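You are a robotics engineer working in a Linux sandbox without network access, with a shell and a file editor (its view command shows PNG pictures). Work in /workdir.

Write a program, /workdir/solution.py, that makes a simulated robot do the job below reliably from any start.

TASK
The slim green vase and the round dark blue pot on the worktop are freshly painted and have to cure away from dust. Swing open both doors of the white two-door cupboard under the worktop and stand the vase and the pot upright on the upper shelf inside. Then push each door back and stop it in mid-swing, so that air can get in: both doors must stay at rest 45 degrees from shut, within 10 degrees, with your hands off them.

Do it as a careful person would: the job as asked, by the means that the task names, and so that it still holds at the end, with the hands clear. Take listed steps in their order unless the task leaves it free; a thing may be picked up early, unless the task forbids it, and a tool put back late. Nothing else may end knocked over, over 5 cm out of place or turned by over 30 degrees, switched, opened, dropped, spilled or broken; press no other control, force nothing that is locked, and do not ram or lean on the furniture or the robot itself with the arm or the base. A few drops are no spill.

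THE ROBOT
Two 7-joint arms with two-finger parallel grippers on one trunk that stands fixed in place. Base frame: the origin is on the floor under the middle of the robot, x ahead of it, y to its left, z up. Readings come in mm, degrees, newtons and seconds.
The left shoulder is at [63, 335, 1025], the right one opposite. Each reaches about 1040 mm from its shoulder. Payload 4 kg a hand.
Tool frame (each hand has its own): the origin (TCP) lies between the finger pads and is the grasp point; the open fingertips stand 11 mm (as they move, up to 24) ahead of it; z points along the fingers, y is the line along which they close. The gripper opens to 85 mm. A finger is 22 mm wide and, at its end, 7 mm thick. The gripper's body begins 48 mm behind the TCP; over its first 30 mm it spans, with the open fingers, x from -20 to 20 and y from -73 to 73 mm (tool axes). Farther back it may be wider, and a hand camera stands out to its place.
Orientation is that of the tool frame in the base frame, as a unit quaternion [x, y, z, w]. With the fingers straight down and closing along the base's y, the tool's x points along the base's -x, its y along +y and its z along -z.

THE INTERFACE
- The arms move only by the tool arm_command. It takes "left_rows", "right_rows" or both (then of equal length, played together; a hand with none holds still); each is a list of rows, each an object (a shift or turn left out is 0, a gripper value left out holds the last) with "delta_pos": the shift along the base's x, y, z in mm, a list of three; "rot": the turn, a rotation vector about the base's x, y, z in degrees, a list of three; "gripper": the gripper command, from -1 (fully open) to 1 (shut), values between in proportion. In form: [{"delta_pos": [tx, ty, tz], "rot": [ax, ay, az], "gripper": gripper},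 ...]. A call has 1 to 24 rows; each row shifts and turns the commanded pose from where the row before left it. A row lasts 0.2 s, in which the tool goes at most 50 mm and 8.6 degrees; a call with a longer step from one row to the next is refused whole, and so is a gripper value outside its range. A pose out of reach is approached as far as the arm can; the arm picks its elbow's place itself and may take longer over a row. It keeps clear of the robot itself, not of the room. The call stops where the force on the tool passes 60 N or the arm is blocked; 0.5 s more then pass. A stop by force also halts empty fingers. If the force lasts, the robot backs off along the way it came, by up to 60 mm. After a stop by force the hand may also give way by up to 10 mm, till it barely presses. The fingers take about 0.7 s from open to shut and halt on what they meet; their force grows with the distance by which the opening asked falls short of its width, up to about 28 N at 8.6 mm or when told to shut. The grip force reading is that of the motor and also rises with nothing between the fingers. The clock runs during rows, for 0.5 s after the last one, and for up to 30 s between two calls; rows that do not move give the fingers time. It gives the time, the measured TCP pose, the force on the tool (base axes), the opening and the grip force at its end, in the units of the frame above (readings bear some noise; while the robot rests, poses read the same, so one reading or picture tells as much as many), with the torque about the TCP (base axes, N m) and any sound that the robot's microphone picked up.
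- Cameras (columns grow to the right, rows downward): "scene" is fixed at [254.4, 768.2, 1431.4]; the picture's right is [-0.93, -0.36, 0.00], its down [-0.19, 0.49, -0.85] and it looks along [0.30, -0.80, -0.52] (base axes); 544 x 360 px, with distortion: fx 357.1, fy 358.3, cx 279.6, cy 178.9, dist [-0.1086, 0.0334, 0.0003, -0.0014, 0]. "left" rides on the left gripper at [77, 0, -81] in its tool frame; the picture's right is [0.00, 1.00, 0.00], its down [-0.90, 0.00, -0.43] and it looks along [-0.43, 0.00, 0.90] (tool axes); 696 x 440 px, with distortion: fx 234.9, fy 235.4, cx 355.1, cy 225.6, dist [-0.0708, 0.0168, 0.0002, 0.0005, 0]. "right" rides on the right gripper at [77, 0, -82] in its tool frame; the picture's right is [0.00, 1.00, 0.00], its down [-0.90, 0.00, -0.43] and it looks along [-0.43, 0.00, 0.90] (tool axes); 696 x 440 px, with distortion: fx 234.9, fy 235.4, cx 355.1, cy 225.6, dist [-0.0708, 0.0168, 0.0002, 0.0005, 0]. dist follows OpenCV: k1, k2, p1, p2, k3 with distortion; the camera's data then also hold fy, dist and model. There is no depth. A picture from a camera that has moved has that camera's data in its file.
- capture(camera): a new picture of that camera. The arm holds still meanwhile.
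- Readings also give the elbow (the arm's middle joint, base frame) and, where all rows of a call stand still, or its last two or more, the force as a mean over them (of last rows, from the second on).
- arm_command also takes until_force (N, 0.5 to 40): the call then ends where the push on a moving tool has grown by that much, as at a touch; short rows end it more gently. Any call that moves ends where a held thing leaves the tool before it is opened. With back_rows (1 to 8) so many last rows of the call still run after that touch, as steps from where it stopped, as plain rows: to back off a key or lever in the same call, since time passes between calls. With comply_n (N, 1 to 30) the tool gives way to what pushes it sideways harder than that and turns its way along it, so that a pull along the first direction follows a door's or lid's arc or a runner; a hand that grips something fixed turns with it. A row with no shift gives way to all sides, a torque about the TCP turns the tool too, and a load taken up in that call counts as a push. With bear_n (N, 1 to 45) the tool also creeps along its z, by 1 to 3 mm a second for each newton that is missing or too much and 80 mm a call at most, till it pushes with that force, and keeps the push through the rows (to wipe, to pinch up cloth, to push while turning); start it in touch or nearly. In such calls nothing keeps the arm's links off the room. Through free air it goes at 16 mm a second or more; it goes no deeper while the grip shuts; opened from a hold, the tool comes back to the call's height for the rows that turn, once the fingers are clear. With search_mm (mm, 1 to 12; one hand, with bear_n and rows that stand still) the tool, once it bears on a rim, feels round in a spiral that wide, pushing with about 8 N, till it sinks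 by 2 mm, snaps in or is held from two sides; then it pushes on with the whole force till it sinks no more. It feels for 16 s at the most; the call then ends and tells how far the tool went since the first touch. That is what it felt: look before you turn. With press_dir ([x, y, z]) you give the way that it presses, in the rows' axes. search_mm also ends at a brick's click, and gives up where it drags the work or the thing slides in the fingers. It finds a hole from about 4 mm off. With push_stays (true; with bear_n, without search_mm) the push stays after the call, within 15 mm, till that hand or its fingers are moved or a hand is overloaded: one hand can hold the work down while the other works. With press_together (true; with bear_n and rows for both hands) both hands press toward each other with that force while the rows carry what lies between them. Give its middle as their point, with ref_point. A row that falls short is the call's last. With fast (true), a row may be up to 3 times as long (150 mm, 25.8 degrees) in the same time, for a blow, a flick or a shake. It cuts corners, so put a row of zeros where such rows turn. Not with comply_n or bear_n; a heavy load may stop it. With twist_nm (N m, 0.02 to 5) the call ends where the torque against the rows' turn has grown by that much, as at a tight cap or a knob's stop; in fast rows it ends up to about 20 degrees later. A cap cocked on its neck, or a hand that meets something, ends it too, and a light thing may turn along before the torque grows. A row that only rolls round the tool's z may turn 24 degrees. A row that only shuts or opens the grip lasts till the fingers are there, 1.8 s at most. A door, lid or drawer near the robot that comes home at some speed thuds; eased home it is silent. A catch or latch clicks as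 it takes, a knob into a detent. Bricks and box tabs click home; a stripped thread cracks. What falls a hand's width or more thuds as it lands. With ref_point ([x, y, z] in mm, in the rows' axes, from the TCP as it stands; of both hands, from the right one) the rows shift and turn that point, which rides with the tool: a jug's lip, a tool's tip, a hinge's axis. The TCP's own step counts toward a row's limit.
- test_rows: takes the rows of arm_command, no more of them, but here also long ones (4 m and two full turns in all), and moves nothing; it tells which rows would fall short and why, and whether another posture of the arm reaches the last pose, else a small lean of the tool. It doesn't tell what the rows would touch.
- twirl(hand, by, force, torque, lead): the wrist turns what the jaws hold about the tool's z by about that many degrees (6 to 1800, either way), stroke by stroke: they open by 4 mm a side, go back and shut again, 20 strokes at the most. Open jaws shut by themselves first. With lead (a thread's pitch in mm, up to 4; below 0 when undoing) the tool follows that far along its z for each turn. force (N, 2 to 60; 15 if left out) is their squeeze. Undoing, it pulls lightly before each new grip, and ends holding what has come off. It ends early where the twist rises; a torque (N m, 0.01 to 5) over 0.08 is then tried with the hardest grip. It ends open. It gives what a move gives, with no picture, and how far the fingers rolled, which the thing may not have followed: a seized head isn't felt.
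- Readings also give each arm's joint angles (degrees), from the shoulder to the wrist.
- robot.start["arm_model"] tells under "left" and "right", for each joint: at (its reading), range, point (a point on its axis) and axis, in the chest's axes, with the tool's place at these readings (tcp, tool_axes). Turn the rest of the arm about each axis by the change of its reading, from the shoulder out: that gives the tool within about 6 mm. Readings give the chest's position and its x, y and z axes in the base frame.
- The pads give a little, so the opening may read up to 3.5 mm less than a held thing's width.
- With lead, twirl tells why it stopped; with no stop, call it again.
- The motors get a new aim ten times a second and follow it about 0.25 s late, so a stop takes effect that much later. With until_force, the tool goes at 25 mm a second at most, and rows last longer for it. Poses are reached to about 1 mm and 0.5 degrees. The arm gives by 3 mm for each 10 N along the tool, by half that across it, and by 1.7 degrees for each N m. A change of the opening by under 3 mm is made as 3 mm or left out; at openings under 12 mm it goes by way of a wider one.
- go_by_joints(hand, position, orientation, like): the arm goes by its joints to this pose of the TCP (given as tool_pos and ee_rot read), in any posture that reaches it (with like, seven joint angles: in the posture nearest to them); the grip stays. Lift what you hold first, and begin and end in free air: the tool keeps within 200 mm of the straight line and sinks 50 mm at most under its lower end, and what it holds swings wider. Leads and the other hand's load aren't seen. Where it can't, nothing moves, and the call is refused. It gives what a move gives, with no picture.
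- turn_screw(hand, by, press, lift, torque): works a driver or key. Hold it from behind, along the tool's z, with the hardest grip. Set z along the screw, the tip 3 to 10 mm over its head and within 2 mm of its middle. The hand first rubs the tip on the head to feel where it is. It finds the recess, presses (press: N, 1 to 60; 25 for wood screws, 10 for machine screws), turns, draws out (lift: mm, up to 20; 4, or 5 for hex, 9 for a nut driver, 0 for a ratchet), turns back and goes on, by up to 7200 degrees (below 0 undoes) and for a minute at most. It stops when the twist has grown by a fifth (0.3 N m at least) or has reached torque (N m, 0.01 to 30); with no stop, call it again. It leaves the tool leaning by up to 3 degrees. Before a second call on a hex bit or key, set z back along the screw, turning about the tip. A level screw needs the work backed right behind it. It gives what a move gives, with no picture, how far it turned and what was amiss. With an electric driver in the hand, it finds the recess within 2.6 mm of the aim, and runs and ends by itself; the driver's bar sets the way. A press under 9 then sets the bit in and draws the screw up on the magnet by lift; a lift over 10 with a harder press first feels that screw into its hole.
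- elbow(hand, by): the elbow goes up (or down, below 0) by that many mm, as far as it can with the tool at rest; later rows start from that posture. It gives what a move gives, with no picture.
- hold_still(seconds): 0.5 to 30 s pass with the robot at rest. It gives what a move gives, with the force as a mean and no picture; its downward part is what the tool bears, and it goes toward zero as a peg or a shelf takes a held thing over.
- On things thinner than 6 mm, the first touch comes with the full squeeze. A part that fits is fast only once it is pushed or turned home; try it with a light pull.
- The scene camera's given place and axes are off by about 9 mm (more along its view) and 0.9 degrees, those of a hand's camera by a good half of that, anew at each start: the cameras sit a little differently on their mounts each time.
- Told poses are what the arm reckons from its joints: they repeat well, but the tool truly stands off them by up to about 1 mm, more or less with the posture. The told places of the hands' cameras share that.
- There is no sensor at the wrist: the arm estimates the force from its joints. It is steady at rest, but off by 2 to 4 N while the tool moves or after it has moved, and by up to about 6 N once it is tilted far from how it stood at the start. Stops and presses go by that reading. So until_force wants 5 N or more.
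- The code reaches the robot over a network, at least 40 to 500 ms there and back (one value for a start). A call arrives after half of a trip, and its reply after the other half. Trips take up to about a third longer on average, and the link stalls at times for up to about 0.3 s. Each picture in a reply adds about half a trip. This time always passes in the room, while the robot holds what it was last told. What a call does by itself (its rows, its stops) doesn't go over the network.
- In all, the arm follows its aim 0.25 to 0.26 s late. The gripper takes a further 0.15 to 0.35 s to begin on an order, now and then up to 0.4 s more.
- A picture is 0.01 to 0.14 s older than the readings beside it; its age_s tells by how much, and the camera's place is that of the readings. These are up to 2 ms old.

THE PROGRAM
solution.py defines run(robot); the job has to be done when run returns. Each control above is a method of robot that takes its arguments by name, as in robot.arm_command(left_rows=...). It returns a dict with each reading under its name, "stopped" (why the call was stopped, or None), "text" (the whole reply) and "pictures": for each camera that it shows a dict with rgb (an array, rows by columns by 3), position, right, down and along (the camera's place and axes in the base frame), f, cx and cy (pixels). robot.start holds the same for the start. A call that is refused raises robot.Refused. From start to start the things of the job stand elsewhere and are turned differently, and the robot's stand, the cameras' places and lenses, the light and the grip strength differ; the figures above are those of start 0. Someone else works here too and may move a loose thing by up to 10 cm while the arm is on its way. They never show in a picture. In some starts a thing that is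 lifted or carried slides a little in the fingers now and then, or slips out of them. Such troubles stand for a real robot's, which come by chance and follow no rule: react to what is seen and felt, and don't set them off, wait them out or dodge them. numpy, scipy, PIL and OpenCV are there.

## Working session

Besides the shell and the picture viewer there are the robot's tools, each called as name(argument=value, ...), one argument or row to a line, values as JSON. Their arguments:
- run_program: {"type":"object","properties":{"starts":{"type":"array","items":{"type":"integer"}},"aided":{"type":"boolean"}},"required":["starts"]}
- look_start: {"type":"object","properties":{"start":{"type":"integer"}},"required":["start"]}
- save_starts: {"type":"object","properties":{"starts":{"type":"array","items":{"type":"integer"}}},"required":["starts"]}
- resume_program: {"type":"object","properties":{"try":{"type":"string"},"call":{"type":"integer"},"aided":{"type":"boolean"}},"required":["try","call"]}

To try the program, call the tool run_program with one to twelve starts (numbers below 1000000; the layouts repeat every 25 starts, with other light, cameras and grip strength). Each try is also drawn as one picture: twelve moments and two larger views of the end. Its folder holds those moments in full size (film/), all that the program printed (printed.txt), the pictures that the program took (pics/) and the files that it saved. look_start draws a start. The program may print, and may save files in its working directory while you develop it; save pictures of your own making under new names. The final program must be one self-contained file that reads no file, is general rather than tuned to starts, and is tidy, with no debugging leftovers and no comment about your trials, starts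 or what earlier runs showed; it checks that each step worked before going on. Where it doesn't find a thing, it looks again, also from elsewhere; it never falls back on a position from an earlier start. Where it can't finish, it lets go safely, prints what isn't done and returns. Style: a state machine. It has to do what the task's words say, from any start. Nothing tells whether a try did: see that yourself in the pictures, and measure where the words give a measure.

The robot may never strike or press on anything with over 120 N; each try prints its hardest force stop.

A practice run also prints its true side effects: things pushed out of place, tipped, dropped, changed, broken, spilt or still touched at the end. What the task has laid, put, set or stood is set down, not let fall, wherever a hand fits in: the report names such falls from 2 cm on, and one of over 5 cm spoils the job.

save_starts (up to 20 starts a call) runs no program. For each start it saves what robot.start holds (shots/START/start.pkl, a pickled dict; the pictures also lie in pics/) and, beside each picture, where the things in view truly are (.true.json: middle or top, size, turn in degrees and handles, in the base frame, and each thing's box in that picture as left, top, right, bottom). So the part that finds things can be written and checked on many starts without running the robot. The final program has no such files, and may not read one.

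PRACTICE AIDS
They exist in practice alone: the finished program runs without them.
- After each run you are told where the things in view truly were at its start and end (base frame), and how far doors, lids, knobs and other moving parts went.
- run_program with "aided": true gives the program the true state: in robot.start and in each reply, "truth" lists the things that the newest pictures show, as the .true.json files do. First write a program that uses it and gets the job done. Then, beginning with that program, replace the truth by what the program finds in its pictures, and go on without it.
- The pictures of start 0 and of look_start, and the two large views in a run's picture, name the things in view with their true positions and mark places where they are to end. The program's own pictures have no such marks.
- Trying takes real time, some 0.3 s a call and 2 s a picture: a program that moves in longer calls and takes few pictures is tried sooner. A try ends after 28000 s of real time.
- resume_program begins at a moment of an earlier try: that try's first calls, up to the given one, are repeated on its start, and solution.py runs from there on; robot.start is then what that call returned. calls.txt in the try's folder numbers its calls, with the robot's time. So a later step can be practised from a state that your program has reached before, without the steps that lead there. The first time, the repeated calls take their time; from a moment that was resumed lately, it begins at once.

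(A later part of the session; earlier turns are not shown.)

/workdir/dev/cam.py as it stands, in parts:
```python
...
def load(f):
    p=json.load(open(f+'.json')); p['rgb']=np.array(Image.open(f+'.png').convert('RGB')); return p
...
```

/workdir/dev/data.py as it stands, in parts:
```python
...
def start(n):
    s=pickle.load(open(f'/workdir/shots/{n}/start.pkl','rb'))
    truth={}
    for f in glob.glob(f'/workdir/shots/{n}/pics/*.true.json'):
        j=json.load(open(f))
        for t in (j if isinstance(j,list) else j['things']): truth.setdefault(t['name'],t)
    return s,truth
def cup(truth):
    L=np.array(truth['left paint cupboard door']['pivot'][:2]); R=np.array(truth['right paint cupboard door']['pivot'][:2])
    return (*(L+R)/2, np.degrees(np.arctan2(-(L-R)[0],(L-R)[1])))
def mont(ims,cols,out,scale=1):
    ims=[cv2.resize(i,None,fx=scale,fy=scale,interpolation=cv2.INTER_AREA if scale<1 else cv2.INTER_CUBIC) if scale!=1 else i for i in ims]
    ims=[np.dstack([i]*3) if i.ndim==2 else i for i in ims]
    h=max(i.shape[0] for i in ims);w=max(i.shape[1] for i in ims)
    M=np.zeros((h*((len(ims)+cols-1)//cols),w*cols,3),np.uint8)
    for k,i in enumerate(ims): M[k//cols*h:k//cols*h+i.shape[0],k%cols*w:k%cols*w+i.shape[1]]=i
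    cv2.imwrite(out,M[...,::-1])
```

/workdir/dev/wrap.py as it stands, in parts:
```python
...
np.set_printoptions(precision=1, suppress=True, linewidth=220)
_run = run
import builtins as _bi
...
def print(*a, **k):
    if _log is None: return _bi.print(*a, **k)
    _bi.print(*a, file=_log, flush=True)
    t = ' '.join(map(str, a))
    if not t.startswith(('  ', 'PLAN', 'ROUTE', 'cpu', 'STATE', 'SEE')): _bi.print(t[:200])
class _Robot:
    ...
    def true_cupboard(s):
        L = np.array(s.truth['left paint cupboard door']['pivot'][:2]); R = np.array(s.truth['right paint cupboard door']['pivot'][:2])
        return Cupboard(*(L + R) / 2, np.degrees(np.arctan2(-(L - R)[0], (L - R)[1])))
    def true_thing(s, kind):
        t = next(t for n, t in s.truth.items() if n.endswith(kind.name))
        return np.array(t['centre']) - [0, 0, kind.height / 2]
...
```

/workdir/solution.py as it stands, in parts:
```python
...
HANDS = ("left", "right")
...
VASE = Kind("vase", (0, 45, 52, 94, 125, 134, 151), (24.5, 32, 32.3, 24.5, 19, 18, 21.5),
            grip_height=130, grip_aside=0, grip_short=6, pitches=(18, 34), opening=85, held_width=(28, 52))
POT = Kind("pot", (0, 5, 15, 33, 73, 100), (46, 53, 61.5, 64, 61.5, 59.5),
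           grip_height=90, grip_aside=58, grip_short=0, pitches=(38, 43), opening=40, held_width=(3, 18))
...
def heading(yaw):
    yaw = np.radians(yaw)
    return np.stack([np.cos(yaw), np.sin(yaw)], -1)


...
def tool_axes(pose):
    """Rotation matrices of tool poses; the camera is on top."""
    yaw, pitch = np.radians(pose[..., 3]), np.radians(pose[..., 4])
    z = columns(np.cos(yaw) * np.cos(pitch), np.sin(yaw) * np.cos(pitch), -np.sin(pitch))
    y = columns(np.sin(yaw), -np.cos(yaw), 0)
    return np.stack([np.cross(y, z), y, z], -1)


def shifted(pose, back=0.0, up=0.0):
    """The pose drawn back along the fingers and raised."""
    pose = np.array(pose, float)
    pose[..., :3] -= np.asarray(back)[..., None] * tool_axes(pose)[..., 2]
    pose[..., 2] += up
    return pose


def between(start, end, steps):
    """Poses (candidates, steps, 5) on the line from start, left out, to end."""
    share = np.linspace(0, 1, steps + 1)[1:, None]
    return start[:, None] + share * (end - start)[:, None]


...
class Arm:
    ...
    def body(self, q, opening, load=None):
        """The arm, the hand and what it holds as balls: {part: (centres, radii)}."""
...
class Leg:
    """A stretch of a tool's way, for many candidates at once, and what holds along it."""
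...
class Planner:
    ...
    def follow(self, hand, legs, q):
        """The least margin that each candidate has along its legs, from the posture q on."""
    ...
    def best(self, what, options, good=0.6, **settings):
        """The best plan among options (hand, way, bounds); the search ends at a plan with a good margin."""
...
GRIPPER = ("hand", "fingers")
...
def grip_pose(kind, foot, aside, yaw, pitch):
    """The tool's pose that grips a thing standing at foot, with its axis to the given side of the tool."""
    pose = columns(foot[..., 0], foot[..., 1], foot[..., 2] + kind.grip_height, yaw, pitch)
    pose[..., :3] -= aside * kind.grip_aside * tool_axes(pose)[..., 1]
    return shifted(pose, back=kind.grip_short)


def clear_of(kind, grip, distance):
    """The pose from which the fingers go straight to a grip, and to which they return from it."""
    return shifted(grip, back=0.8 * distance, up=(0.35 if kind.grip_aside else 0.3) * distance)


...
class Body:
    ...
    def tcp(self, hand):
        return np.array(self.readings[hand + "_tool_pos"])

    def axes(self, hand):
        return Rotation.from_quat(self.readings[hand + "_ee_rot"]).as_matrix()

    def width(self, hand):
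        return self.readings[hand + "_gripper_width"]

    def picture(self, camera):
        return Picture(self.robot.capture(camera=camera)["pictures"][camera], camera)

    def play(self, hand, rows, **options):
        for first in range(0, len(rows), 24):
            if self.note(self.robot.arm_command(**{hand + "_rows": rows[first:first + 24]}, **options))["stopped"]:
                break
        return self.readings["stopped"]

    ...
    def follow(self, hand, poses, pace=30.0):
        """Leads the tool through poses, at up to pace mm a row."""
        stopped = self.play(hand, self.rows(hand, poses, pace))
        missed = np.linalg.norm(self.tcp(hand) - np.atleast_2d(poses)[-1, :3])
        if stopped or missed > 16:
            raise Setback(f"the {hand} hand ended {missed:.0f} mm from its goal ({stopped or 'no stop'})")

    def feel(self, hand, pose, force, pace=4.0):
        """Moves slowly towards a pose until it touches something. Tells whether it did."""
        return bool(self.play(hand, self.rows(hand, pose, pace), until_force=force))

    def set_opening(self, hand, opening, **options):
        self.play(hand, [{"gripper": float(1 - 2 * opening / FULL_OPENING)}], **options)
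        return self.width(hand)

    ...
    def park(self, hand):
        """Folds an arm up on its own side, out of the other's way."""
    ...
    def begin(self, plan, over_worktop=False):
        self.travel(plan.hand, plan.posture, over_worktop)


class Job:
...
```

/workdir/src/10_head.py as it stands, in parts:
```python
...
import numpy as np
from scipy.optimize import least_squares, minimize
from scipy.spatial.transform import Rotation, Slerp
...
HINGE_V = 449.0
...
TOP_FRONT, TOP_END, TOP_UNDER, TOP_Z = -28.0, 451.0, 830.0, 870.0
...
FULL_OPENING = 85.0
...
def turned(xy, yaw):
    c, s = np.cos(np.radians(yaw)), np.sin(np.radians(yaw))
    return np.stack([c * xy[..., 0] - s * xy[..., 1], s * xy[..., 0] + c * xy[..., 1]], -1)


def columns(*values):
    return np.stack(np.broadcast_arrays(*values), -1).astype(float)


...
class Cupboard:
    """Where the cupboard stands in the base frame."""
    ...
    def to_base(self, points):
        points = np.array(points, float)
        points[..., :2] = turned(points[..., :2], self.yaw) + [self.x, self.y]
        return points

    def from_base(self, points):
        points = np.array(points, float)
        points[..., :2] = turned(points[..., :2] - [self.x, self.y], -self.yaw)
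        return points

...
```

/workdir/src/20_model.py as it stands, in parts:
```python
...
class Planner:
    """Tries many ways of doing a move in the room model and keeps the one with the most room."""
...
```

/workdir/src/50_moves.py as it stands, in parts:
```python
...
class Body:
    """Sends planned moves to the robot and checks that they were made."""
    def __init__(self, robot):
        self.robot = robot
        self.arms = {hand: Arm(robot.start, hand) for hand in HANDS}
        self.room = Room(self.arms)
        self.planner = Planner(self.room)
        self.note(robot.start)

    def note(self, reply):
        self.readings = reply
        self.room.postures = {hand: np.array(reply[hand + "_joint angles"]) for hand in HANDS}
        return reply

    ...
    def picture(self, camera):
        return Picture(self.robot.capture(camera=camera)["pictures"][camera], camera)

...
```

```bash
cd /workdir && grep -n "PLAN fetch" runs/012_start45/log.txt | cut -c1-250; awk '/PLAN fetch/{c++} c==2' runs/012_start45/log.txt | sed -n 5,28p | cut -c1-200; echo;  awk '/PLAN fetch/{c++} c==1' runs/012_start46/log.txt | sed -n 10,26p | cut -c1-200
```

```text
86:PLAN fetch left margin 0.88 merit 0.68 4.6s {'slant': -15, 'pitch': 22, 'lift': 47, 'out_u': -95, 'out_share': 0.1, 'shelf_u': 144, 'shelf_v': 22, 'shelf_slant': -4} [-15  47 -78 111 -52 -62  75] in3:load0/shelf=0.88 in4:load0/shelf=0.88 in5:load0
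120:PLAN fetch right margin 0.79 merit 0.59 16.6s {'slant': 39, 'pitch': 40, 'lift': 31, 'out_u': -161, 'out_share': 1.0, 'shelf_u': 125, 'shelf_v': -122, 'shelf_slant': 13} [ 55  42  37  65 -48  34  32] in6:lower5/worktop=0.79 down2:limit=0.83 down3
  110 t258 go_by r [ 697.   168.8 1081.5] F[-1.2 -2.  -3.7] w40.0 q[ 54  41  35  65 -46  33  30] dq 3 
  111 pic#27 right left:96.8 right:96.0 vase:([843.0, 51.0, 575.0], 0) pot:([800.0, 178.0, 920.0], 0)
  112 t261 arm_c r [ 730.2  195.5 1020.4] F[-1.1 -3.1 -1.3] w40.0 q[ 51  50  31  59 -48  31  31]  
  113 pic#28 right left:96.8 right:96.0 vase:([843.0, 51.0, 575.0], 0) pot:([800.0, 178.0, 920.0], 0)
  114 t263 arm_c r [762.9 224.  959.5] F[-1.  -2.  -2.3] w40.0 q[ 48  60  30  49 -48  29  28]  
  115 pic#29 right left:96.8 right:96.0 vase:([843.0, 51.0, 575.0], 0) pot:([800.0, 178.0, 920.0], 0)
  116 t265 arm_c r [761.7 224.8 960.6] F[-3.8 -0.4 -1.4] w10.7 q[ 49  60  31  49 -48  30  27]  
  117 t267 arm_c r [764.3 222.1 989. ] F[-1.7 -1.5 -7.6] w10.7 q[ 49  58  32  47 -46  32  26]  
  118 pic#30 right left:96.8 right:96.0 vase:([843.0, 51.0, 575.0], 0) pot:([799.0, 176.0, 952.0], 4)
  119 t272 arm_c r [512.4 -40.8 992.2] F[-1.2 -0.4 -8. ] w10.0 q[ 30  14  -9 126 -49 -14  42]  
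  120 pic#31 right left:96.8 right:96.0 vase:([843.0, 51.0, 575.0], 0) pot:([538.0, -93.0, 954.0], 4)
  121 t278 arm_c r [524.4 -36.8 611.3] F[ 0.6  0.  -7.3] w7.0 q[ 33  80 -15 116 -28 -71   8]  
  122 pic#32 right left:96.8 right:96.0 vase:([843.0, 51.0, 575.0], 0) pot:([548.0, -92.0, 565.0], 9)
  123 t281 arm_c r [808.9 -36.9 611.4] F[-1.7  0.1 -7.3] w6.7 q[ 23  82  -4  69 -26 -23  21]  
  124 pic#33 right left:96.8 right:96.0 vase:([843.0, 51.0, 575.0], 0) pot:([836.0, -91.0, 563.0], 10)
  125 t284 arm_c r [808.8 -36.6 605.9] F[ 0.4  0.3 -5.7] w6.3 q[ 23  83  -3  68 -27 -22  21]  STOP stopped in row 5 (right hand): the force on the tool changed by as much as was asked; the commanded p
  126 pic#34 right left:96.8 right:96.0 vase:([843.0, 51.0, 575.0], 0) pot:([835.0, -91.0, 557.0], 10)
  127 t285 arm_c r [808.7 -36.6 605.9] F[-0.2 -0.1 -4.2] w40.0 q[ 22  83  -4  68 -26 -23  21]  
  128 t287 arm_c r [765.5 -47.8 628.1] F[-1.1  0.6 -3.5] w40.0 q[ 21  77  -7  81 -22 -31  18]  
  129 t289 arm_c r [648.1 -74.8 639.4] F[-0.1 -0.1 -3. ] w40.0 q[ 22  73 -10 106 -19 -51  13]  
  130 pic#35 right left:96.8 right:96.0 vase:([843.0, 51.0, 575.0], 0) pot:([836.0, -86.0, 550.0], 0)
ROUTE right 2 0.3s
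  131 t292 go_by r [466.2 -12.3 651.5] F[-1.5 -2.2 -3.2] w40.0 q[  8  67 -33 117 -28 -26  26] dq 3 
  132 t294 go_by r [283.   58.5 822. ] F[-1.8 -2.3 -3.6] w40.0 q[ -8  61 -58 127 -32  -1  37] dq 10 

  79 pic#19 left left:96.9 right:95.9 vase:([946.0, 279.0, 945.0], 0) pot:([765.0, 254.0, 920.0], 0)
  80 t203 arm_c l [ 941.9  283.8 1002.6] F[2.6 1.2 3. ] w39.9 q[-24  69 -38  45 -42  35  90]  
  81 t205 arm_c l [ 941.4  282.6 1046. ] F[ 1.3 -0.8 -0.2] w39.9 q[-22  66 -35  42 -40  40  83]  
  82 pic#20 left left:96.9 right:95.9 vase:([947.0, 279.0, 989.0], 1) pot:([765.0, 254.0, 920.0], 0)
  83 t212 arm_c l [ 587.3 -113.3 1046.6] F[ 1.4  1.8 -0.1] w39.9 q[ -3  62 -83 112 -38 -63  82]  
  84 pic#21 left left:96.9 right:95.9 vase:([593.0, -117.0, 989.0], 0) pot:([765.0, 254.0, 920.0], 0)
  85 t217 arm_c l [586.8 -89.4 653.7] F[2.  1.4 1.4] w39.7 q[  1 108 -54 101  16 -72  64]  
  86 pic#22 left left:96.9 right:95.9 vase:([590.0, -91.0, 596.0], 3) pot:([765.0, 254.0, 920.0], 0)
  87 t221 arm_c l [832.5 -63.6 653.9] F[ 2.1  0.  -0.3] w39.7 q[  0 104 -58  59  22 -28  52]  
  88 pic#23 left left:96.9 right:95.9 vase:([836.0, -66.0, 597.0], 3) pot:([765.0, 254.0, 920.0], 0)
  89 t225 arm_c l [832.8 -63.8 634.8] F[1.1 0.2 1.9] w39.7 q[  0 108 -61  56  26 -27  52]  STOP stopped in row 9 (left hand): the force on the tool changed by as much as was asked; the commanded pose 
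  90 pic#24 left left:96.9 right:95.9 vase:([834.0, -64.0, 578.0], 6) pot:([765.0, 254.0, 920.0], 0)
  91 t228 arm_c l [832.5 -64.  634.9] F[1.2 0.  1.4] w85.3 q[  0 108 -61  56  26 -27  52]  
  92 t230 arm_c l [794.3 -36.4 647.7] F[2.6 0.1 2.7] w85.3 q[ -6 105 -58  70  23 -34  55]  
  93 t232 arm_c l [697.1  33.3 659. ] F[ 2.4 -0.3  3.5] w85.3 q[-17 103 -52  96  24 -50  60]  
  94 pic#25 left left:96.9 right:95.9 vase:([828.0, -59.0, 575.0], 0) pot:([765.0, 254.0, 920.0], 0)
ROUTE left 2 0.2s
```

```bash
cd /workdir && cat > dev/exp_grip.py <<'E'

import dataclasses
def _run(robot):
    job = Job(robot); body, room = job.body, job.room
    room.cupboard = cup = robot.true_cupboard()
    for h in HANDS: body.park(h)
    body.picture('scene')
    room.things = {k: robot.true_thing(k) for k in (VASE, POT)}
    foot = room.things[POT]
    hand = 'right' if foot[1] < 0 else 'left'
    def way_for(aside):
        def way(slant):
            legs = []
            for p in (40, 46):
                grip = grip_pose(POT, foot, aside, cup.yaw + slant, np.full(len(slant), p))
                legs.append(Leg('ready%d' % p, clear_of(POT, grip, 140)[:, None], over_worktop=True))
                legs.append(Leg('reach%d' % p, between(clear_of(POT, grip, 140), grip, 4), 40, touch={'pot': GRIPPER}, over_worktop=True))
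                legs.append(Leg('back%d' % p, between(grip, clear_of(POT, grip, 140), 4), 40, touch={'pot': GRIPPER}, over_worktop=True))
            return legs, np.abs(slant) / 300
        return way
    plan = job.planner.best('x', [(hand, way_for(a), {'slant': (-60, 60)}) for a in (1, -1)])
    g = plan.legs['reach40'][-1]; yaw = g[3]
    aside = np.sign(tool_axes(g)[:, 1] @ (foot - g[:3]))
    body.set_opening(hand, 40); body.begin(plan, True)
    def state():
        body.picture(hand); t = robot.truth['marbled pot']
        return body.axes(hand).T @ (np.array(t['centre']) - body.tcp(hand)), t['tilt'], body.width(hand)
    for pitch, depth, short in ((40, 10, 0), (40, 15, 0), (40, 15, 5), (40, 20, 5), (40, 20, 10), (45, 15, 0), (45, 20, 5), (45, 25, 8)):
        body.picture(hand); foot = robot.true_thing(POT)
        grip = np.array([foot[0], foot[1], 970 - depth, yaw, pitch]); grip[:3] -= aside * 57 * tool_axes(grip)[:, 1]; grip[:2] -= short * heading(yaw)
        body.follow(hand, shifted(grip, up=45), 20)
        touched = body.feel(hand, grip, 5)
        z = body.tcp(hand)[2]
        body.picture(hand); moved = robot.true_thing(POT) - foot
        if touched: grip[2] = z + 2; body.follow(hand, grip)
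        body.set_opening(hand, 0)
        body.follow(hand, shifted(grip, up=25), 15)
        a = state()
        body.play(hand, [{'delta_pos': [0, 0, d]} for d in (45, -45, 45, -45, 45, -45)])
        b = state()
        print(f'p{pitch} d{depth} s{short} touched {touched} at {970 - z:.0f} moved {moved}', a, b)
        body.feel(hand, shifted(grip, up=-10), 6)
        body.set_opening(hand, 40)
        body.follow(hand, shifted(grip, up=50, back=20), 15)
E
cat src/*.py > solution.py; sed 's/^_run = run$//' dev/wrap.py >> solution.py; cat dev/exp_grip.py >> solution.py
```

```text
(no output)
```

run_program(
  starts=[43,49],
  aided=true,
)

```text
start 43: the program ran to its end; ended at 179 s after 112 calls; force stops 0; side effects: none; picture: runs/013_start43/film.png
truly, at the start (base frame, mm): left paint cupboard door middle [707.0, 253.0, 490.0], turned to 0.0 degrees (shut 0.0, open 108.0); right paint cupboard door middle [707.0, -195.0, 490.0], turned to 0.0 degrees (shut 0.0, open 108.0); poured vase middle [784.0, -193.0, 945.0], turned 128.0 degrees; marbled pot middle [816.0, 37.0, 920.0], turned 35.0 degrees
truly, at the end (base frame, mm): left paint cupboard door middle [707.0, 253.0, 490.0], turned to 0.0 degrees (shut 0.0, open 108.0); right paint cupboard door middle [707.0, -195.0, 490.0], turned to 0.0 degrees (shut 0.0, open 108.0); poured vase middle [784.0, -193.0, 945.0], turned 128.0 degrees; marbled pot middle [849.0, 46.0, 920.0], turned 50.0 degrees; kitchen scale tare button middle [921.0, 195.0, 889.0], slid to -0.0 (shut 0.0, open 2.0); white nozzle cap middle [1070.0, -20.0, 1053.0], turned -90.0 degrees; kitchen scale middle [1007.0, 250.0, 879.0], turned -90.0 degrees; white squeeze bottle middle [1070.0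, -20.0, 955.0], turned -90.0 degrees; rinse tub middle [967.0, -200.0, 930.0], turned 0.0 degrees; white bottle cap middle [1130.0, -140.0, 1015.0], turned -90.0 degrees; white paint bottle middle [1130.0, -140.0, 945.0], turned -90.0 degrees
truly, parts that move: left paint cupboard door turns from 0 (shut) to 108 (open) degrees: 0 at the start, 0 to 0 on the way, 0 at the end; right paint cupboard door turns from 0 (shut) to 108 (open) degrees: 0 at the start, 0 to 0 on the way, 0 at the end; kitchen scale tare button slides from 0 (shut) to 2 (open) mm: -0 at the start, -0 to -0 on the way, -0 at the end
p40 d10 s0 touched False at 10 moved [0. 0. 0.] (array([-24.8,  58.9,  30.9]), 7, 8.4) (array([-25.1,  57.4,  30.7]), 7, 8.4)
p40 d15 s0 touched False at 13 moved [0. 0. 0.] (array([-30.8,  54.4,  27.5]), 6, 10.8) (array([-23.9,  53.1,  27.5]), 8, 9.1)
p40 d15 s5 touched False at 11 moved [0. 0. 0.] (array([-31.9,  55. ,  28. ]), 4, 10.3) (array([-23.2,  56.9,  26.1]), 7, 8.9)
p40 d20 s5 touched True at 11 moved [0. 0. 0.] (array([-30.1,  57.2,  26.6]), 2, 9.6) (array([-26.4,  54. ,  30.7]), 6, 8.4)
p40 d20 s10 touched True at 10 moved [0. 0. 0.] (array([-33.6,  54. ,  33.1]), 4, 9.6) (array([-21.8,  55.4,  26.6]), 4, 8.4)
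p45 d15 s0 touched False at 14 moved [0. 0. 0.] (array([-28.3,  54.9,  25. ]), 1, 10.8) (array([-14.4,  56.3,  13. ]), 1, 10.8)
p45 d20 s5 touched False at 15 moved [0. 0. 0.] (array([-21.5,  57.2,  25. ]), 6, 10.1) (array([-13.2,  58.8,  21.1]), 9, 9.1)
p45 d25 s8 touched True at 13 moved [0. 0. 0.] (array([-26.1,  57.9,  27.4]), 3, 9.1) (array([-12.4,  58.1,  22.3]), 6, 8.4)

start 49: the program ran to its end; ended at 209 s after 114 calls; force stops 1, the hardest at 60 N; side effects: none; picture: runs/013_start49/film.png
truly, at the start (base frame, mm): left paint cupboard door middle [757.0, 253.0, 490.0], turned to 0.0 degrees (shut 0.0, open 108.0); right paint cupboard door middle [757.0, -195.0, 490.0], turned to 0.0 degrees (shut 0.0, open 108.0); poured vase middle [803.0, -189.0, 945.0], turned 92.0 degrees; marbled pot middle [850.0, -33.0, 920.0], turned 0.0 degrees
truly, at the end (base frame, mm): left paint cupboard door middle [757.0, 253.0, 490.0], turned to 0.0 degrees (shut 0.0, open 108.0); right paint cupboard door middle [757.0, -195.0, 490.0], turned to 0.0 degrees (shut 0.0, open 108.0); poured vase middle [803.0, -189.0, 945.0], turned 92.0 degrees; marbled pot middle [868.0, -27.0, 920.0], turned 0.0 degrees; kitchen scale tare button middle [884.0, 63.0, 889.0], slid to -0.0 (shut 0.0, open 2.0); kitchen scale middle [970.0, 118.0, 879.0], turned -90.0 degrees; white nozzle cap middle [1120.0, -20.0, 1053.0], turned -90.0 degrees; white squeeze bottle middle [1120.0, -20.0, 955.0], turned -90.0 degrees; white bottle cap middle [1180.0, -140.0, 1015.0], turned -90.0 degrees; rinse tub middle [930.0, -333.0, 930.0], turned 0.0 degrees; white paint bottle middle [1180.0, -140.0, 945.0], turned -90.0 degrees
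truly, parts that move: left paint cupboard door turns from 0 (shut) to 108 (open) degrees: 0 at the start, 0 to 0 on the way, 0 at the end; right paint cupboard door turns from 0 (shut) to 108 (open) degrees: 0 at the start, 0 to 0 on the way, 0 at the end; kitchen scale tare button slides from 0 (shut) to 2 (open) mm: -0 at the start, -0 to -0 on the way, -0 at the end
p40 d10 s0 touched False at 10 moved [0. 0. 0.] (array([-30.9,  55. ,  23.1]), 2, 10.8) (array([-29.7,  56.1,  23.6]), 4, 10.8)
p40 d15 s0 touched False at 13 moved [0. 0. 0.] (array([-27.9,  54.6,  23. ]), 4, 11.2) (array([-19.7,  54.5,  15.3]), 4, 11.2)
p40 d15 s5 touched True at 11 moved [0. 0. 0.] (array([-30.3,  56. ,  27.3]), 3, 9.6) (array([-19.7,  57.3,  23.5]), 6, 8.4)
p40 d20 s5 touched True at 11 moved [0. 0. 0.] (array([-30.5,  57.2,  27.6]), 3, 9.6) (array([-13.5,  58.3,  16.5]), 4, 8.8)
p40 d20 s10 touched True at 9 moved [0. 0. 0.] (array([-30. ,  58.4,  29.7]), 4, 8.4) (array([-21.7,  60.2,  25.9]), 5, 8.0)
p45 d15 s0 touched False at 14 moved [0. 0. 0.] (array([-24.1,  56.5,  24.5]), 4, 10.0) (array([-3.6, 55.7,  5.8]), 5, 10.0)
p45 d20 s5 touched True at 16 moved [0. 0. 0.] (array([-23.4,  56.9,  26.3]), 4, 9.6) (array([-1. , 56.8,  8.6]), 6, 9.2)
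p45 d25 s8 touched True at 13 moved [0. 0. 0.] (array([-36.1,  56. ,  50. ]), 0, 10.0) (array([-37.5,  57.3,  52.3]), 1, 4.0)
```

```bash
cd /workdir && cat > src/40_vision.py <<'E'


# ---------------------------------------------------------------- pictures

class Picture:
    """A camera's picture, with the parts that the robot itself hides left blank."""

    def __init__(self, data, camera, body):
        self.camera = camera
        self.mount = body.mounts[camera]      # the camera's shift and turn from its told place
        self.position = np.array(data["position"], float)
        self.axes = np.array([data["right"], data["down"], data["along"]], float)
        self.focal = np.array([data["f"], data.get("fy", data["f"])])
        self.centre = np.array([data["cx"], data["cy"]])
        self.lens = list(data.get("dist", [0] * 5))
        self.rgb = np.asarray(data["rgb"], np.float32)[..., :3]
        self.hidden = self.robot_mask(body)
        self.light = self.blanked(np.log(self.rgb.mean(2) + 8))

    def blanked(self, layer):
        layer = layer.astype(np.float32)
        layer[self.hidden] = np.nan
        return layer

    def project(self, points, mount=None):
        """Pixels of points in the base frame; NaN for those behind the camera."""
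        mount = self.mount if mount is None else mount
        turn = Rotation.from_rotvec(mount[3:], degrees=True).as_matrix()
        local = ((points - self.position) @ self.axes.T - mount[:3]) @ turn
        depth = np.where(local[..., 2] > 5, local[..., 2], np.nan)
        x, y = local[..., 0] / depth, local[..., 1] / depth
        k1, k2, p1, p2, k3 = self.lens
        r2 = np.minimum(x * x + y * y, 5)
        scale = 1 + r2 * (k1 + r2 * (k2 + r2 * k3))
        return columns(x * scale + 2 * p1 * x * y + p2 * (r2 + 2 * x * x),
                       y * scale + 2 * p2 * x * y + p1 * (r2 + 2 * y * y)) * self.focal + self.centre

    @staticmethod
    def sample(layer, pixels):
        """A layer's values at pixels; NaN outside the picture."""
        flat = np.nan_to_num(pixels, nan=-9).reshape(-1, 2)
        values = map_coordinates(layer, flat[:, ::-1].T, order=1, cval=np.nan)
        return values.reshape(pixels.shape[:-1])

    def at(self, layer, points):
        return self.sample(layer, self.project(points))

    def robot_mask(self, body):
        mask = np.zeros(self.rgb.shape[:2], np.uint8)

        def cover(points):
            pixels = self.project(points)
            pixels = pixels[np.isfinite(pixels[:, 0])].clip(-2000, 2000)
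            if len(pixels) > 2:
                cv2.fillConvexPoly(mask, cv2.convexHull(pixels.astype(np.int32)), 1)

        spokes = np.array([d for d in np.ndindex(3, 3, 3) if d != (1, 1, 1)]) - 1.0
        spokes /= np.linalg.norm(spokes, axis=1, keepdims=True)
        for hand, arm in body.arms.items():
            if hand == self.camera:
                for block in finger_blocks(body.width(hand)):
                    cover(body.tcp(hand) + block @ body.axes(hand).T)
                continue
            for centres, radii in arm.body(body.room.postures[hand][None], body.width(hand)).values():
                for centre, radius in zip(centres[0], radii):
                    cover(centre + (radius + 12) * spokes)
        return mask > 0


def finger_blocks(opening):
    """Convex blocks, in the tool's frame, that cover the gripper as its own camera sees it."""
    half, tip = opening / 2, 24 - 13 * (opening / FULL_OPENING) ** 2
    finger = [(half - 3, tip + 4), (half + 11, tip + 4), (half - 3, tip - 42), (half + 20, tip - 42)]
    link = [(half - 3, tip - 38), (half + 31, tip - 42), (2, -66), (half / 2 + 58, -70), (0, -95)]
    blocks = [np.array([(x, side * y, z) for y, z in outline for x in (-depth, depth)])
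              for side in (-1, 1) for outline, depth in ((finger, 14), (link, 23))]
    return blocks + [np.array([(x, y, z) for x in (-30, 30) for y in (-40, 40) for z in (-56, -95)])]
E
sed -i 's/^from scipy.optimize import least_squares, minimize/from scipy.ndimage import distance_transform_edt, gaussian_filter1d, map_coordinates, maximum_filter1d\nfrom scipy.optimize import least_squares/' src/10_head.py
cat >> dev/data.py <<'E'
import types,os
def load_src():
    g={}
    import sys
    m=types.ModuleType('sol'); sys.modules['sol']=m
    exec(compile(''.join(open(f).read() for f in sorted(glob.glob('/workdir/src/*.py'))),'sol','exec'),m.__dict__)
    return m
S=load_src()
class FakeRobot:
    def __init__(s,start): s.start=start
class Run:
    def __init__(s,path):
        s.name=path.split('/')[-1]
        if os.path.exists(path+'/shots.pkl'):
            d=pickle.load(open(path+'/shots.pkl','rb')); s.shots=d['shots']
            st=dict(s.shots[0]['readings'],arm_model=d['arm_model'])
        else:
            st,truth=start(int(s.name)); s.shots=[dict(cam=c,pic=p,readings=st,truth=truth) for c,p in st['pictures'].items()]
        s.body=S.Body(FakeRobot(st)); s.body.mounts={c:np.zeros(6) for c in ('left','right','scene')}
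        try: s.cup=S.Cupboard(*cup(s.shots[min(5,len(s.shots)-1)]['truth']))
        except KeyError: s.cup=None
    def pic(s,i):
        sh=s.shots[i]; p=dict(sh['pic'])
        if p['rgb'].ndim<3: p['rgb']=cv2.imdecode(p['rgb'],1)
        s.body.note(sh['readings'])
        return S.Picture(p,sh['cam'],s.body)
    def foot(s,i,kind):
        t=next(t for n,t in s.shots[i]['truth'].items() if n.endswith(kind.name)); return np.array(t['centre'])-[0,0,kind.height/2]
def runs(pat='01[012]'): return [Run(p) for p in sorted(glob.glob(f'/workdir/runs/{pat}_start*'))]
E
sed -i 's/        self.planner = Planner(self.room)\n        self.note/XX/' src/50_moves.py
python3 - <<'E'
p='/workdir/src/50_moves.py'; s=open(p).read()
s=s.replace("        self.planner = Planner(self.room)\n        self.note","        self.planner = Planner(self.room)\n        self.mounts = {camera: np.zeros(6) for camera in HANDS + (\"scene\",)}\n        self.note")
s=s.replace('["pictures"][camera], camera)','["pictures"][camera], camera, self)')
open(p,'w').write(s)
E
cd dev && python3 - <<'E'
import data,numpy as np,cv2
r=data.Run('/workdir/runs/011_start7'); ims=[]
for i in (0,1,7,19,21,29,31,33,34):
    p=r.pic(i); im=(np.clip(p.rgb/255,0,1)**0.7*255).astype(np.uint8)
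    cs,_=cv2.findContours(p.hidden.astype(np.uint8),cv2.RETR_LIST,cv2.CHAIN_APPROX_NONE); cv2.drawContours(im,cs,-1,(255,0,0),1); ims.append(im)
data.mont(ims,3,'/tmp/m.png',0.85)
E
```

```text
(no output)
```

View /tmp/m.png

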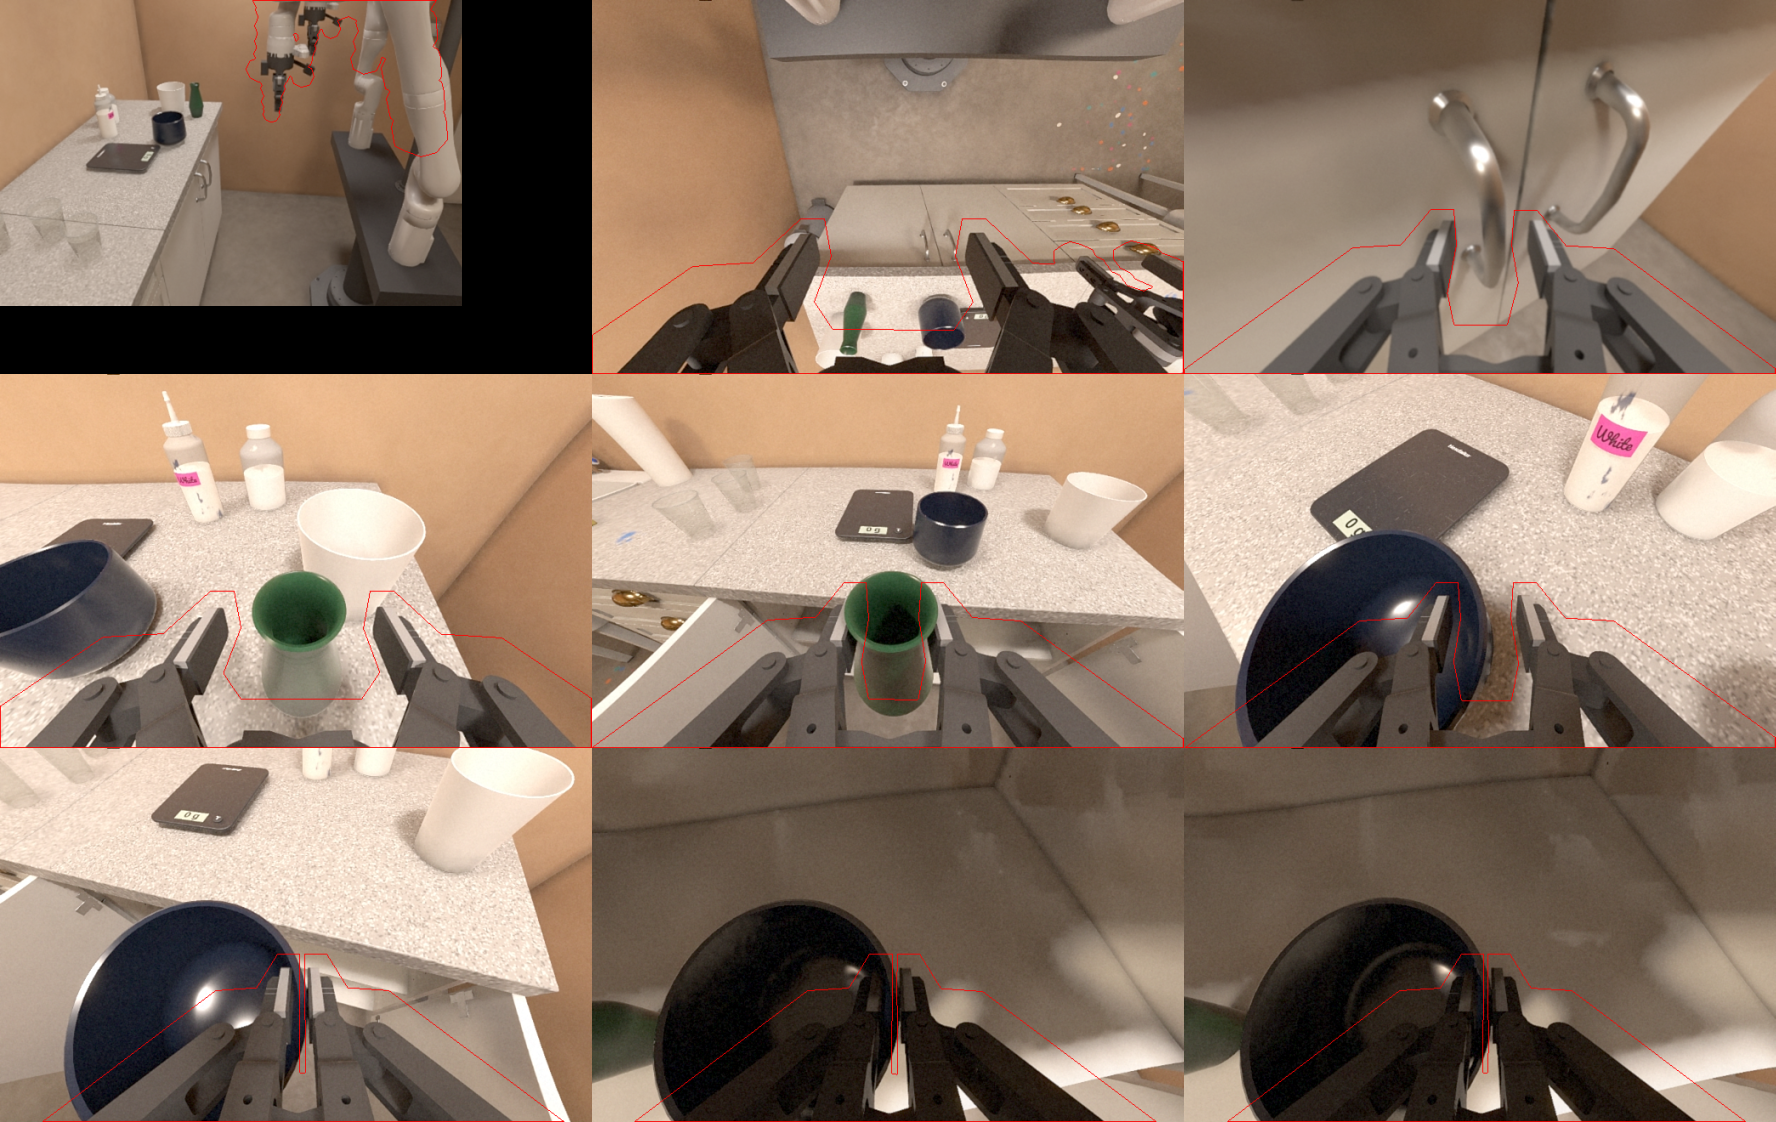

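```bash
cd /workdir && python3 - <<'E'
p='/workdir/src/40_vision.py'; s=open(p).read()
i=s.index('def finger_blocks')
s=s[:i]+'''def finger_blocks(opening):
    """Convex blocks, in the tool's frame, that cover the gripper as its own camera sees it."""
    half, tip = opening / 2, 24 - 13 * (opening / FULL_OPENING) ** 2
    finger = [(half - 3, tip + 2), (half + 10, tip + 2), (half - 3, tip - 42), (half + 18, tip - 42)]
    link = [(half - 3, tip - 42), (half + 27, tip - 48), (8, -66), (half / 2 + 50, -78), (8, -95)]
    blocks = [np.array([(x, side * y, z) for y, z in outline for x in (-depth, depth)])
              for side in (-1, 1) for outline, depth in ((finger, 13), (link, 18))]
    return blocks + [np.array([(x, y, z) for x in (-22, 22) for y in (-40, 40) for z in (-60, -95)])]


def total(values, axis):
    return np.nansum(values, axis)


def mean_seen(values, axis, least=1):
    """The mean of the values that are not NaN; NaN where there are too few."""
    count = np.isfinite(values).sum(axis)
    return np.where(count >= least, np.nansum(values, axis) / np.maximum(count, 1), np.nan)


def rise(profile, gap):
    """How much a profile climbs across each place of its last axis."""
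    padded = np.pad(profile, [(0, 0)] * (profile.ndim - 1) + [(gap, gap)], constant_values=np.nan)
    return padded[..., 2 * gap:] - padded[..., :-2 * gap]


def groove(profile, gap):
    """How far each place of a profile's last axis lies under both of its sides."""
    padded = np.pad(profile, [(0, 0)] * (profile.ndim - 1) + [(gap, gap)], constant_values=np.nan)
    return np.minimum(padded[..., 2 * gap:], padded[..., :-2 * gap]) - profile


# ---------------------------------------------------------------- finding the cupboard

@dataclass
class Edge:
    """A straight edge of the furniture, in the cupboard's frame."""
    name: str
    start: tuple
    end: tuple
    bright_side: tuple = None     # a direction from the edge to its brighter side; None for a dark gap
    face: tuple = (0, 0, 1)       # it is seen only from this side

    def pieces(self, length=90, samples=14):
        start, end = np.array(self.start, float), np.array(self.end, float)
        count = round(np.linalg.norm(end - start) / length)
        return np.linspace(start, end, count * samples).reshape(count, samples, 3)


FRONT = (-1, 0, 0)
EDGES = (Edge("front", (TOP_FRONT, -440, TOP_Z), (TOP_FRONT, 820, TOP_Z), (1, 0, 0)),
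         Edge("end", (-15, -TOP_END, TOP_Z), (520, -TOP_END, TOP_Z), (0, 1, 0)),
         Edge("joint", (-15, TOP_END, TOP_Z), (520, TOP_END, TOP_Z)),
         Edge("seam", (0, 0, 170), (0, 0, 800), face=FRONT),
         Edge("hinge", (0, HINGE_V, 170), (0, HINGE_V, 800), face=FRONT))


def cupboard_guesses(pictures, count=4):
    """Rough places of the cupboard: lines where a worktop may begin, and the seam's place along each."""
    yaws, depths, along = np.arange(-66, 66.1, 1.5), np.arange(330, 1030, 6.0), np.arange(-900, 901, 40.0)
    grid = turned(columns(depths[None, None], along[None, :, None]), yaws[:, None, None])
    votes = 0
    for picture in pictures:
        smooth = picture.blanked(cv2.GaussianBlur(np.log(picture.rgb[..., 2] + 8), (0, 0), 1.2))
        steps = rise(picture.at(smooth, columns(grid[..., 0], grid[..., 1], TOP_Z)), 2)
        votes = votes + maximum_filter1d(total(steps.clip(-0.15, 0.3), 1), 5 if picture.camera in HANDS else 9)
    guesses = []
    for _ in range(count):
        i, j = np.unravel_index(gaussian_filter1d(votes, 1).argmax(), votes.shape)
        votes[max(i - 2, 0):i + 3, max(j - 6, 0):j + 7] = 0
        line = Cupboard(*(depths[j] - TOP_FRONT) * heading(yaws[i]), yaws[i])
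        guesses.append(Cupboard(*line.to_base([0, seam_along(pictures, line), 0])[:2], line.yaw))
    return guesses


def seam_along(pictures, line):
    """Where the edges that cross a line of furniture fit those of the cupboard best."""
    step = 2.0
    v = np.arange(-1500, 1501, step)
    votes = np.zeros(len(v))
    for picture in pictures:
        for edge in EDGES[1:]:
            points = edge.pieces(200, 24)[:, :, None] + columns(0, v, 0)
            profile = mean_seen(picture.at(picture.light, line.to_base(points)), 1, least=10)
            found = groove(profile, 4) / 0.12 if edge.bright_side is None else rise(profile, 5) / 0.4
            found = maximum_filter1d(np.nan_to_num(found).clip(0, 1), 15 if picture.camera in HANDS else 25)
            votes += found.sum(0)
    votes[np.abs(v) > 1000] = 0
    return v[gaussian_filter1d(votes, 4).argmax()]


def edge_points(picture, cupboard, reach):
    """Pieces of the furniture's edges that show within reach pixels of where they should.

    Gives (edge's name, the piece's middle in the cupboard's frame, the pixel found, the normal)
    for each, and the number of pieces that were in view."""
    across = np.arange(-reach - 3, reach + 3.1, 0.5)
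    eye = cupboard.from_base(picture.position)
    found, in_view = [], 0
    for edge in EDGES:
        if (eye - edge.start) @ edge.face < 60:
            continue
        for piece in edge.pieces():
            pixels = picture.project(cupboard.to_base(piece))
            middle = picture.project(cupboard.to_base(piece.mean(0)))
            run = pixels[-1] - pixels[0]
            if not np.linalg.norm(run) > 7:
                continue
            normal = np.array([-run[1], run[0]]) / np.linalg.norm(run)
            profile = mean_seen(picture.sample(picture.light, pixels[:, None] + across[:, None] * normal), 0, least=12)
            if np.isnan(profile[6:-6]).any():
                continue
            in_view += 1
            if edge.bright_side is None:
                response = groove(profile, 6) / 0.05
            else:
                aside = picture.project(cupboard.to_base(piece.mean(0) + edge.bright_side)) - middle
                response = np.sign(aside @ normal) * rise(profile, 3) / 0.12
            response = gaussian_filter1d(np.nan_to_num(response), 1)
            peak = 6 + response[6:-6].argmax()
            low, top, high = response[peak - 1:peak + 2]
            if top > max(1, low, high):
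                offset = across[peak] + 0.25 * (high - low) / (2 * top - low - high)
                found.append((edge.name, piece.mean(0), middle + offset * normal, normal))
    return found, in_view


def fit_cupboard(pictures, guess, reaches=(12, 6, 3)):
    """Fits the cupboard's place and the cameras' mounts to the edges. Gives both and the edges that agree."""
    cameras = sorted({picture.camera for picture in pictures})
    spread = np.concatenate([[4, 4, 4, 0.4, 0.4, 0.4] if camera in HANDS else [7, 7, 12, 0.7, 0.7, 0.7]
                             for camera in cameras])
    mounts = [next(p.mount for p in pictures if p.camera == camera) for camera in cameras]
    before = np.concatenate(mounts)
    state = np.concatenate([[guess.x, guess.y, guess.yaw], before])

    def assign(values):
        for mount, value in zip(mounts, values.reshape(-1, 6)):
            mount[:] = value

    def misses(state):
        assign(state[3:])
        return np.concatenate([((picture.project(Cupboard(*state[:3]).to_base(points)) - pixels) * normals).sum(1)
                               for picture, points, pixels, normals in marks] + [np.zeros(0)])

    for reach in reaches:
        assign(state[3:])
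        seen = [(picture, *edge_points(picture, Cupboard(*state[:3]), reach)) for picture in pictures]
        marks = [(picture, *map(np.array, list(zip(*found))[1:])) for picture, found, _ in seen if found]
        soft = reach / 6

        def residuals(state):
            off = np.nan_to_num(misses(state), nan=99) / soft
            return np.concatenate([np.sign(off) * np.sqrt(np.log1p(off ** 2)) * soft / 0.6, state[3:] / spread])

        state = least_squares(residuals, state, x_scale=np.concatenate([[4, 4, 0.4], spread]), max_nfev=25).x
    names = [mark[0] for _, found, _ in seen for mark in found]
    agreeing = [name for name, miss in zip(names, misses(state)) if abs(miss) < 1.2]
    assign(before)
    return Cupboard(*state[:3]), dict(zip(cameras, state[3:].reshape(-1, 6))), agreeing, sum(n for *_, n in seen)
'''
open(p,'w').write(s)
E
cd dev && cat > t_cup.py <<'E'
import data,numpy as np,time,collections,sys
S=data.S
for n in range(25):
    r=data.Run(f'/workdir/shots/{n}'); P=[r.pic(i) for i in range(3)]
    t=time.time(); G=S.cupboard_guesses(P); t1=time.time()-t
    out=[]
    for g in G:
        c,m,ag,nv=S.fit_cupboard(P,g); out.append((len(ag),nv,g,c,collections.Counter(ag)))
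    out.sort(key=lambda o:-o[0]); k,nv,g,c,cnt=out[0]
    e=lambda c:np.r_[r.cup.from_base([c.x,c.y,0])[:2],c.yaw-r.cup.yaw]
    print(n,G.index(g),e(g),e(c),k,nv,dict(cnt),[(o[0],o[1]) for o in out[1:] if np.abs(e(o[3])-e(c)).max()>15],f'{t1:.1f} {time.time()-t:.1f}')
E
python3 t_cup.py
```

```text
0 0 [-2.  1.  0.] [-5.1 -5.1 -0.3] 66 75 {'front': 29, 'end': 2, 'joint': 7, 'seam': 11, 'hinge': 17} [(21, 54), (8, 47)] 1.4 2.8
1 0 [-14.    2.5   0. ] [-4.8 -5.1  0.2] 65 77 {'front': 25, 'end': 6, 'joint': 6, 'hinge': 16, 'seam': 12} [(22, 78), (8, 39)] 1.3 3.0
2 1 [-16.1  16.8  -4.5] [-8.8 -5.2 -0. ] 59 76 {'front': 25, 'end': 6, 'joint': 9, 'hinge': 13, 'seam': 6} [(20, 71), (18, 66)] 1.2 2.9
3 0 [-2.   4.5  0. ] [-11.    0.8  -0.2] 70 77 {'front': 26, 'end': 5, 'joint': 9, 'seam': 14, 'hinge': 16} [(24, 83)] 1.2 3.0
4 0 [2. 1. 0.] [-6.2 -4.8 -0.1] 66 75 {'front': 25, 'end': 7, 'joint': 6, 'seam': 13, 'hinge': 15} [(53, 77), (16, 79)] 1.2 3.2
5 0 [-6. -5.  0.] [-2.2 -1.7 -0. ] 66 73 {'front': 25, 'end': 3, 'joint': 7, 'seam': 14, 'hinge': 17} [(54, 76)] 1.4 3.4
6 0 [ 2.  -3.5  0. ] [ 0.2 -3.2  0.1] 63 73 {'front': 25, 'end': 7, 'joint': 6, 'hinge': 15, 'seam': 10} [(20, 76), (8, 26)] 1.4 3.6
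7 0 [ 0. 13.  0.] [-5.4  5.8  0.3] 60 71 {'front': 24, 'end': 5, 'joint': 5, 'hinge': 12, 'seam': 14} [(51, 72), (12, 59)] 1.4 3.4
8 0 [ 0.1 -0.7  0. ] [-1.7 -1.1 -0. ] 62 68 {'front': 22, 'end': 6, 'joint': 9, 'seam': 14, 'hinge': 11} [(35, 65)] 1.3 3.1
9 0 [-6. -5.  0.] [-2.9 -3.6  0. ] 66 74 {'front': 25, 'end': 5, 'joint': 7, 'seam': 15, 'hinge': 14} [(26, 80)] 1.0 2.7
10 0 [-17.   -2.1  -1.5] [-8.  -1.9 -0.5] 71 76 {'front': 25, 'end': 5, 'joint': 5, 'seam': 19, 'hinge': 17} [(22, 81)] 1.1 2.5
11 0 [-4.  3.  0.] [-5.4  3.2 -0. ] 72 84 {'front': 28, 'end': 5, 'joint': 6, 'seam': 18, 'hinge': 15} [(61, 84), (23, 86)] 1.4 3.3
12 0 [2.  2.5 0. ] [-4.4  0.7  0. ] 75 78 {'front': 28, 'end': 7, 'joint': 5, 'seam': 18, 'hinge': 17} [] 1.4 3.2
13 0 [-2.1  7.1  0. ] [-3.5  5.8  0.3] 74 93 {'front': 32, 'end': 8, 'joint': 10, 'seam': 12, 'hinge': 12} [] 1.3 3.1
14 0 [-14.   -7.5   0. ] [-6.9 -2.1 -0. ] 68 88 {'front': 29, 'end': 8, 'joint': 6, 'seam': 10, 'hinge': 15} [(26, 85)] 1.3 2.7
15 0 [-4.  1.  0.] [-5.3 -3.6 -0.1] 75 80 {'front': 26, 'end': 7, 'joint': 8, 'seam': 17, 'hinge': 17} [(31, 79), (31, 79)] 1.0 2.2
16 0 [ -4. -15.   0.] [-4.5 -1.9 -0.1] 68 71 {'front': 23, 'end': 5, 'joint': 8, 'seam': 17, 'hinge': 15} [(20, 74), (14, 48)] 0.9 1.9
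17 0 [-8.  -5.5  0. ] [-2.2 -3.2  0.1] 72 80 {'front': 25, 'end': 5, 'joint': 8, 'seam': 16, 'hinge': 18} [(30, 87)] 1.0 1.9
18 0 [-8.8  7.  -1.5] [-2.4  0.4 -0.2] 78 85 {'front': 30, 'end': 9, 'joint': 8, 'seam': 15, 'hinge': 16} [(30, 80)] 1.0 1.7
19 0 [-14.    0.5   0. ] [-3.9  2.3  0.1] 78 84 {'front': 32, 'end': 7, 'joint': 8, 'seam': 14, 'hinge': 17} [(29, 83)] 0.9 2.0
20 0 [-10. -11.   0.] [-4.4 -5.9 -0.3] 71 76 {'front': 25, 'end': 7, 'joint': 7, 'seam': 15, 'hinge': 17} [(18, 63)] 0.9 1.8
21 0 [-22.   -9.5   0. ] [-7.4  1.9  0.1] 68 75 {'front': 26, 'end': 6, 'joint': 6, 'seam': 14, 'hinge': 16} [(19, 81)] 1.0 1.8
22 0 [8. 1. 0.] [-4.8 -3.4 -0. ] 69 76 {'front': 25, 'end': 5, 'joint': 7, 'seam': 16, 'hinge': 16} [(17, 79)] 0.9 2.0
23 0 [-8.  -7.5  0. ] [-4.8 -3.9 -0.2] 69 73 {'front': 24, 'end': 4, 'joint': 7, 'seam': 14, 'hinge': 20} [(24, 76), (22, 76)] 1.1 2.0
24 0 [-18.   3.   0.] [1.4 3.4 0.2] 66 73 {'front': 25, 'end': 6, 'joint': 5, 'seam': 16, 'hinge': 14} [] 1.2 2.4
```

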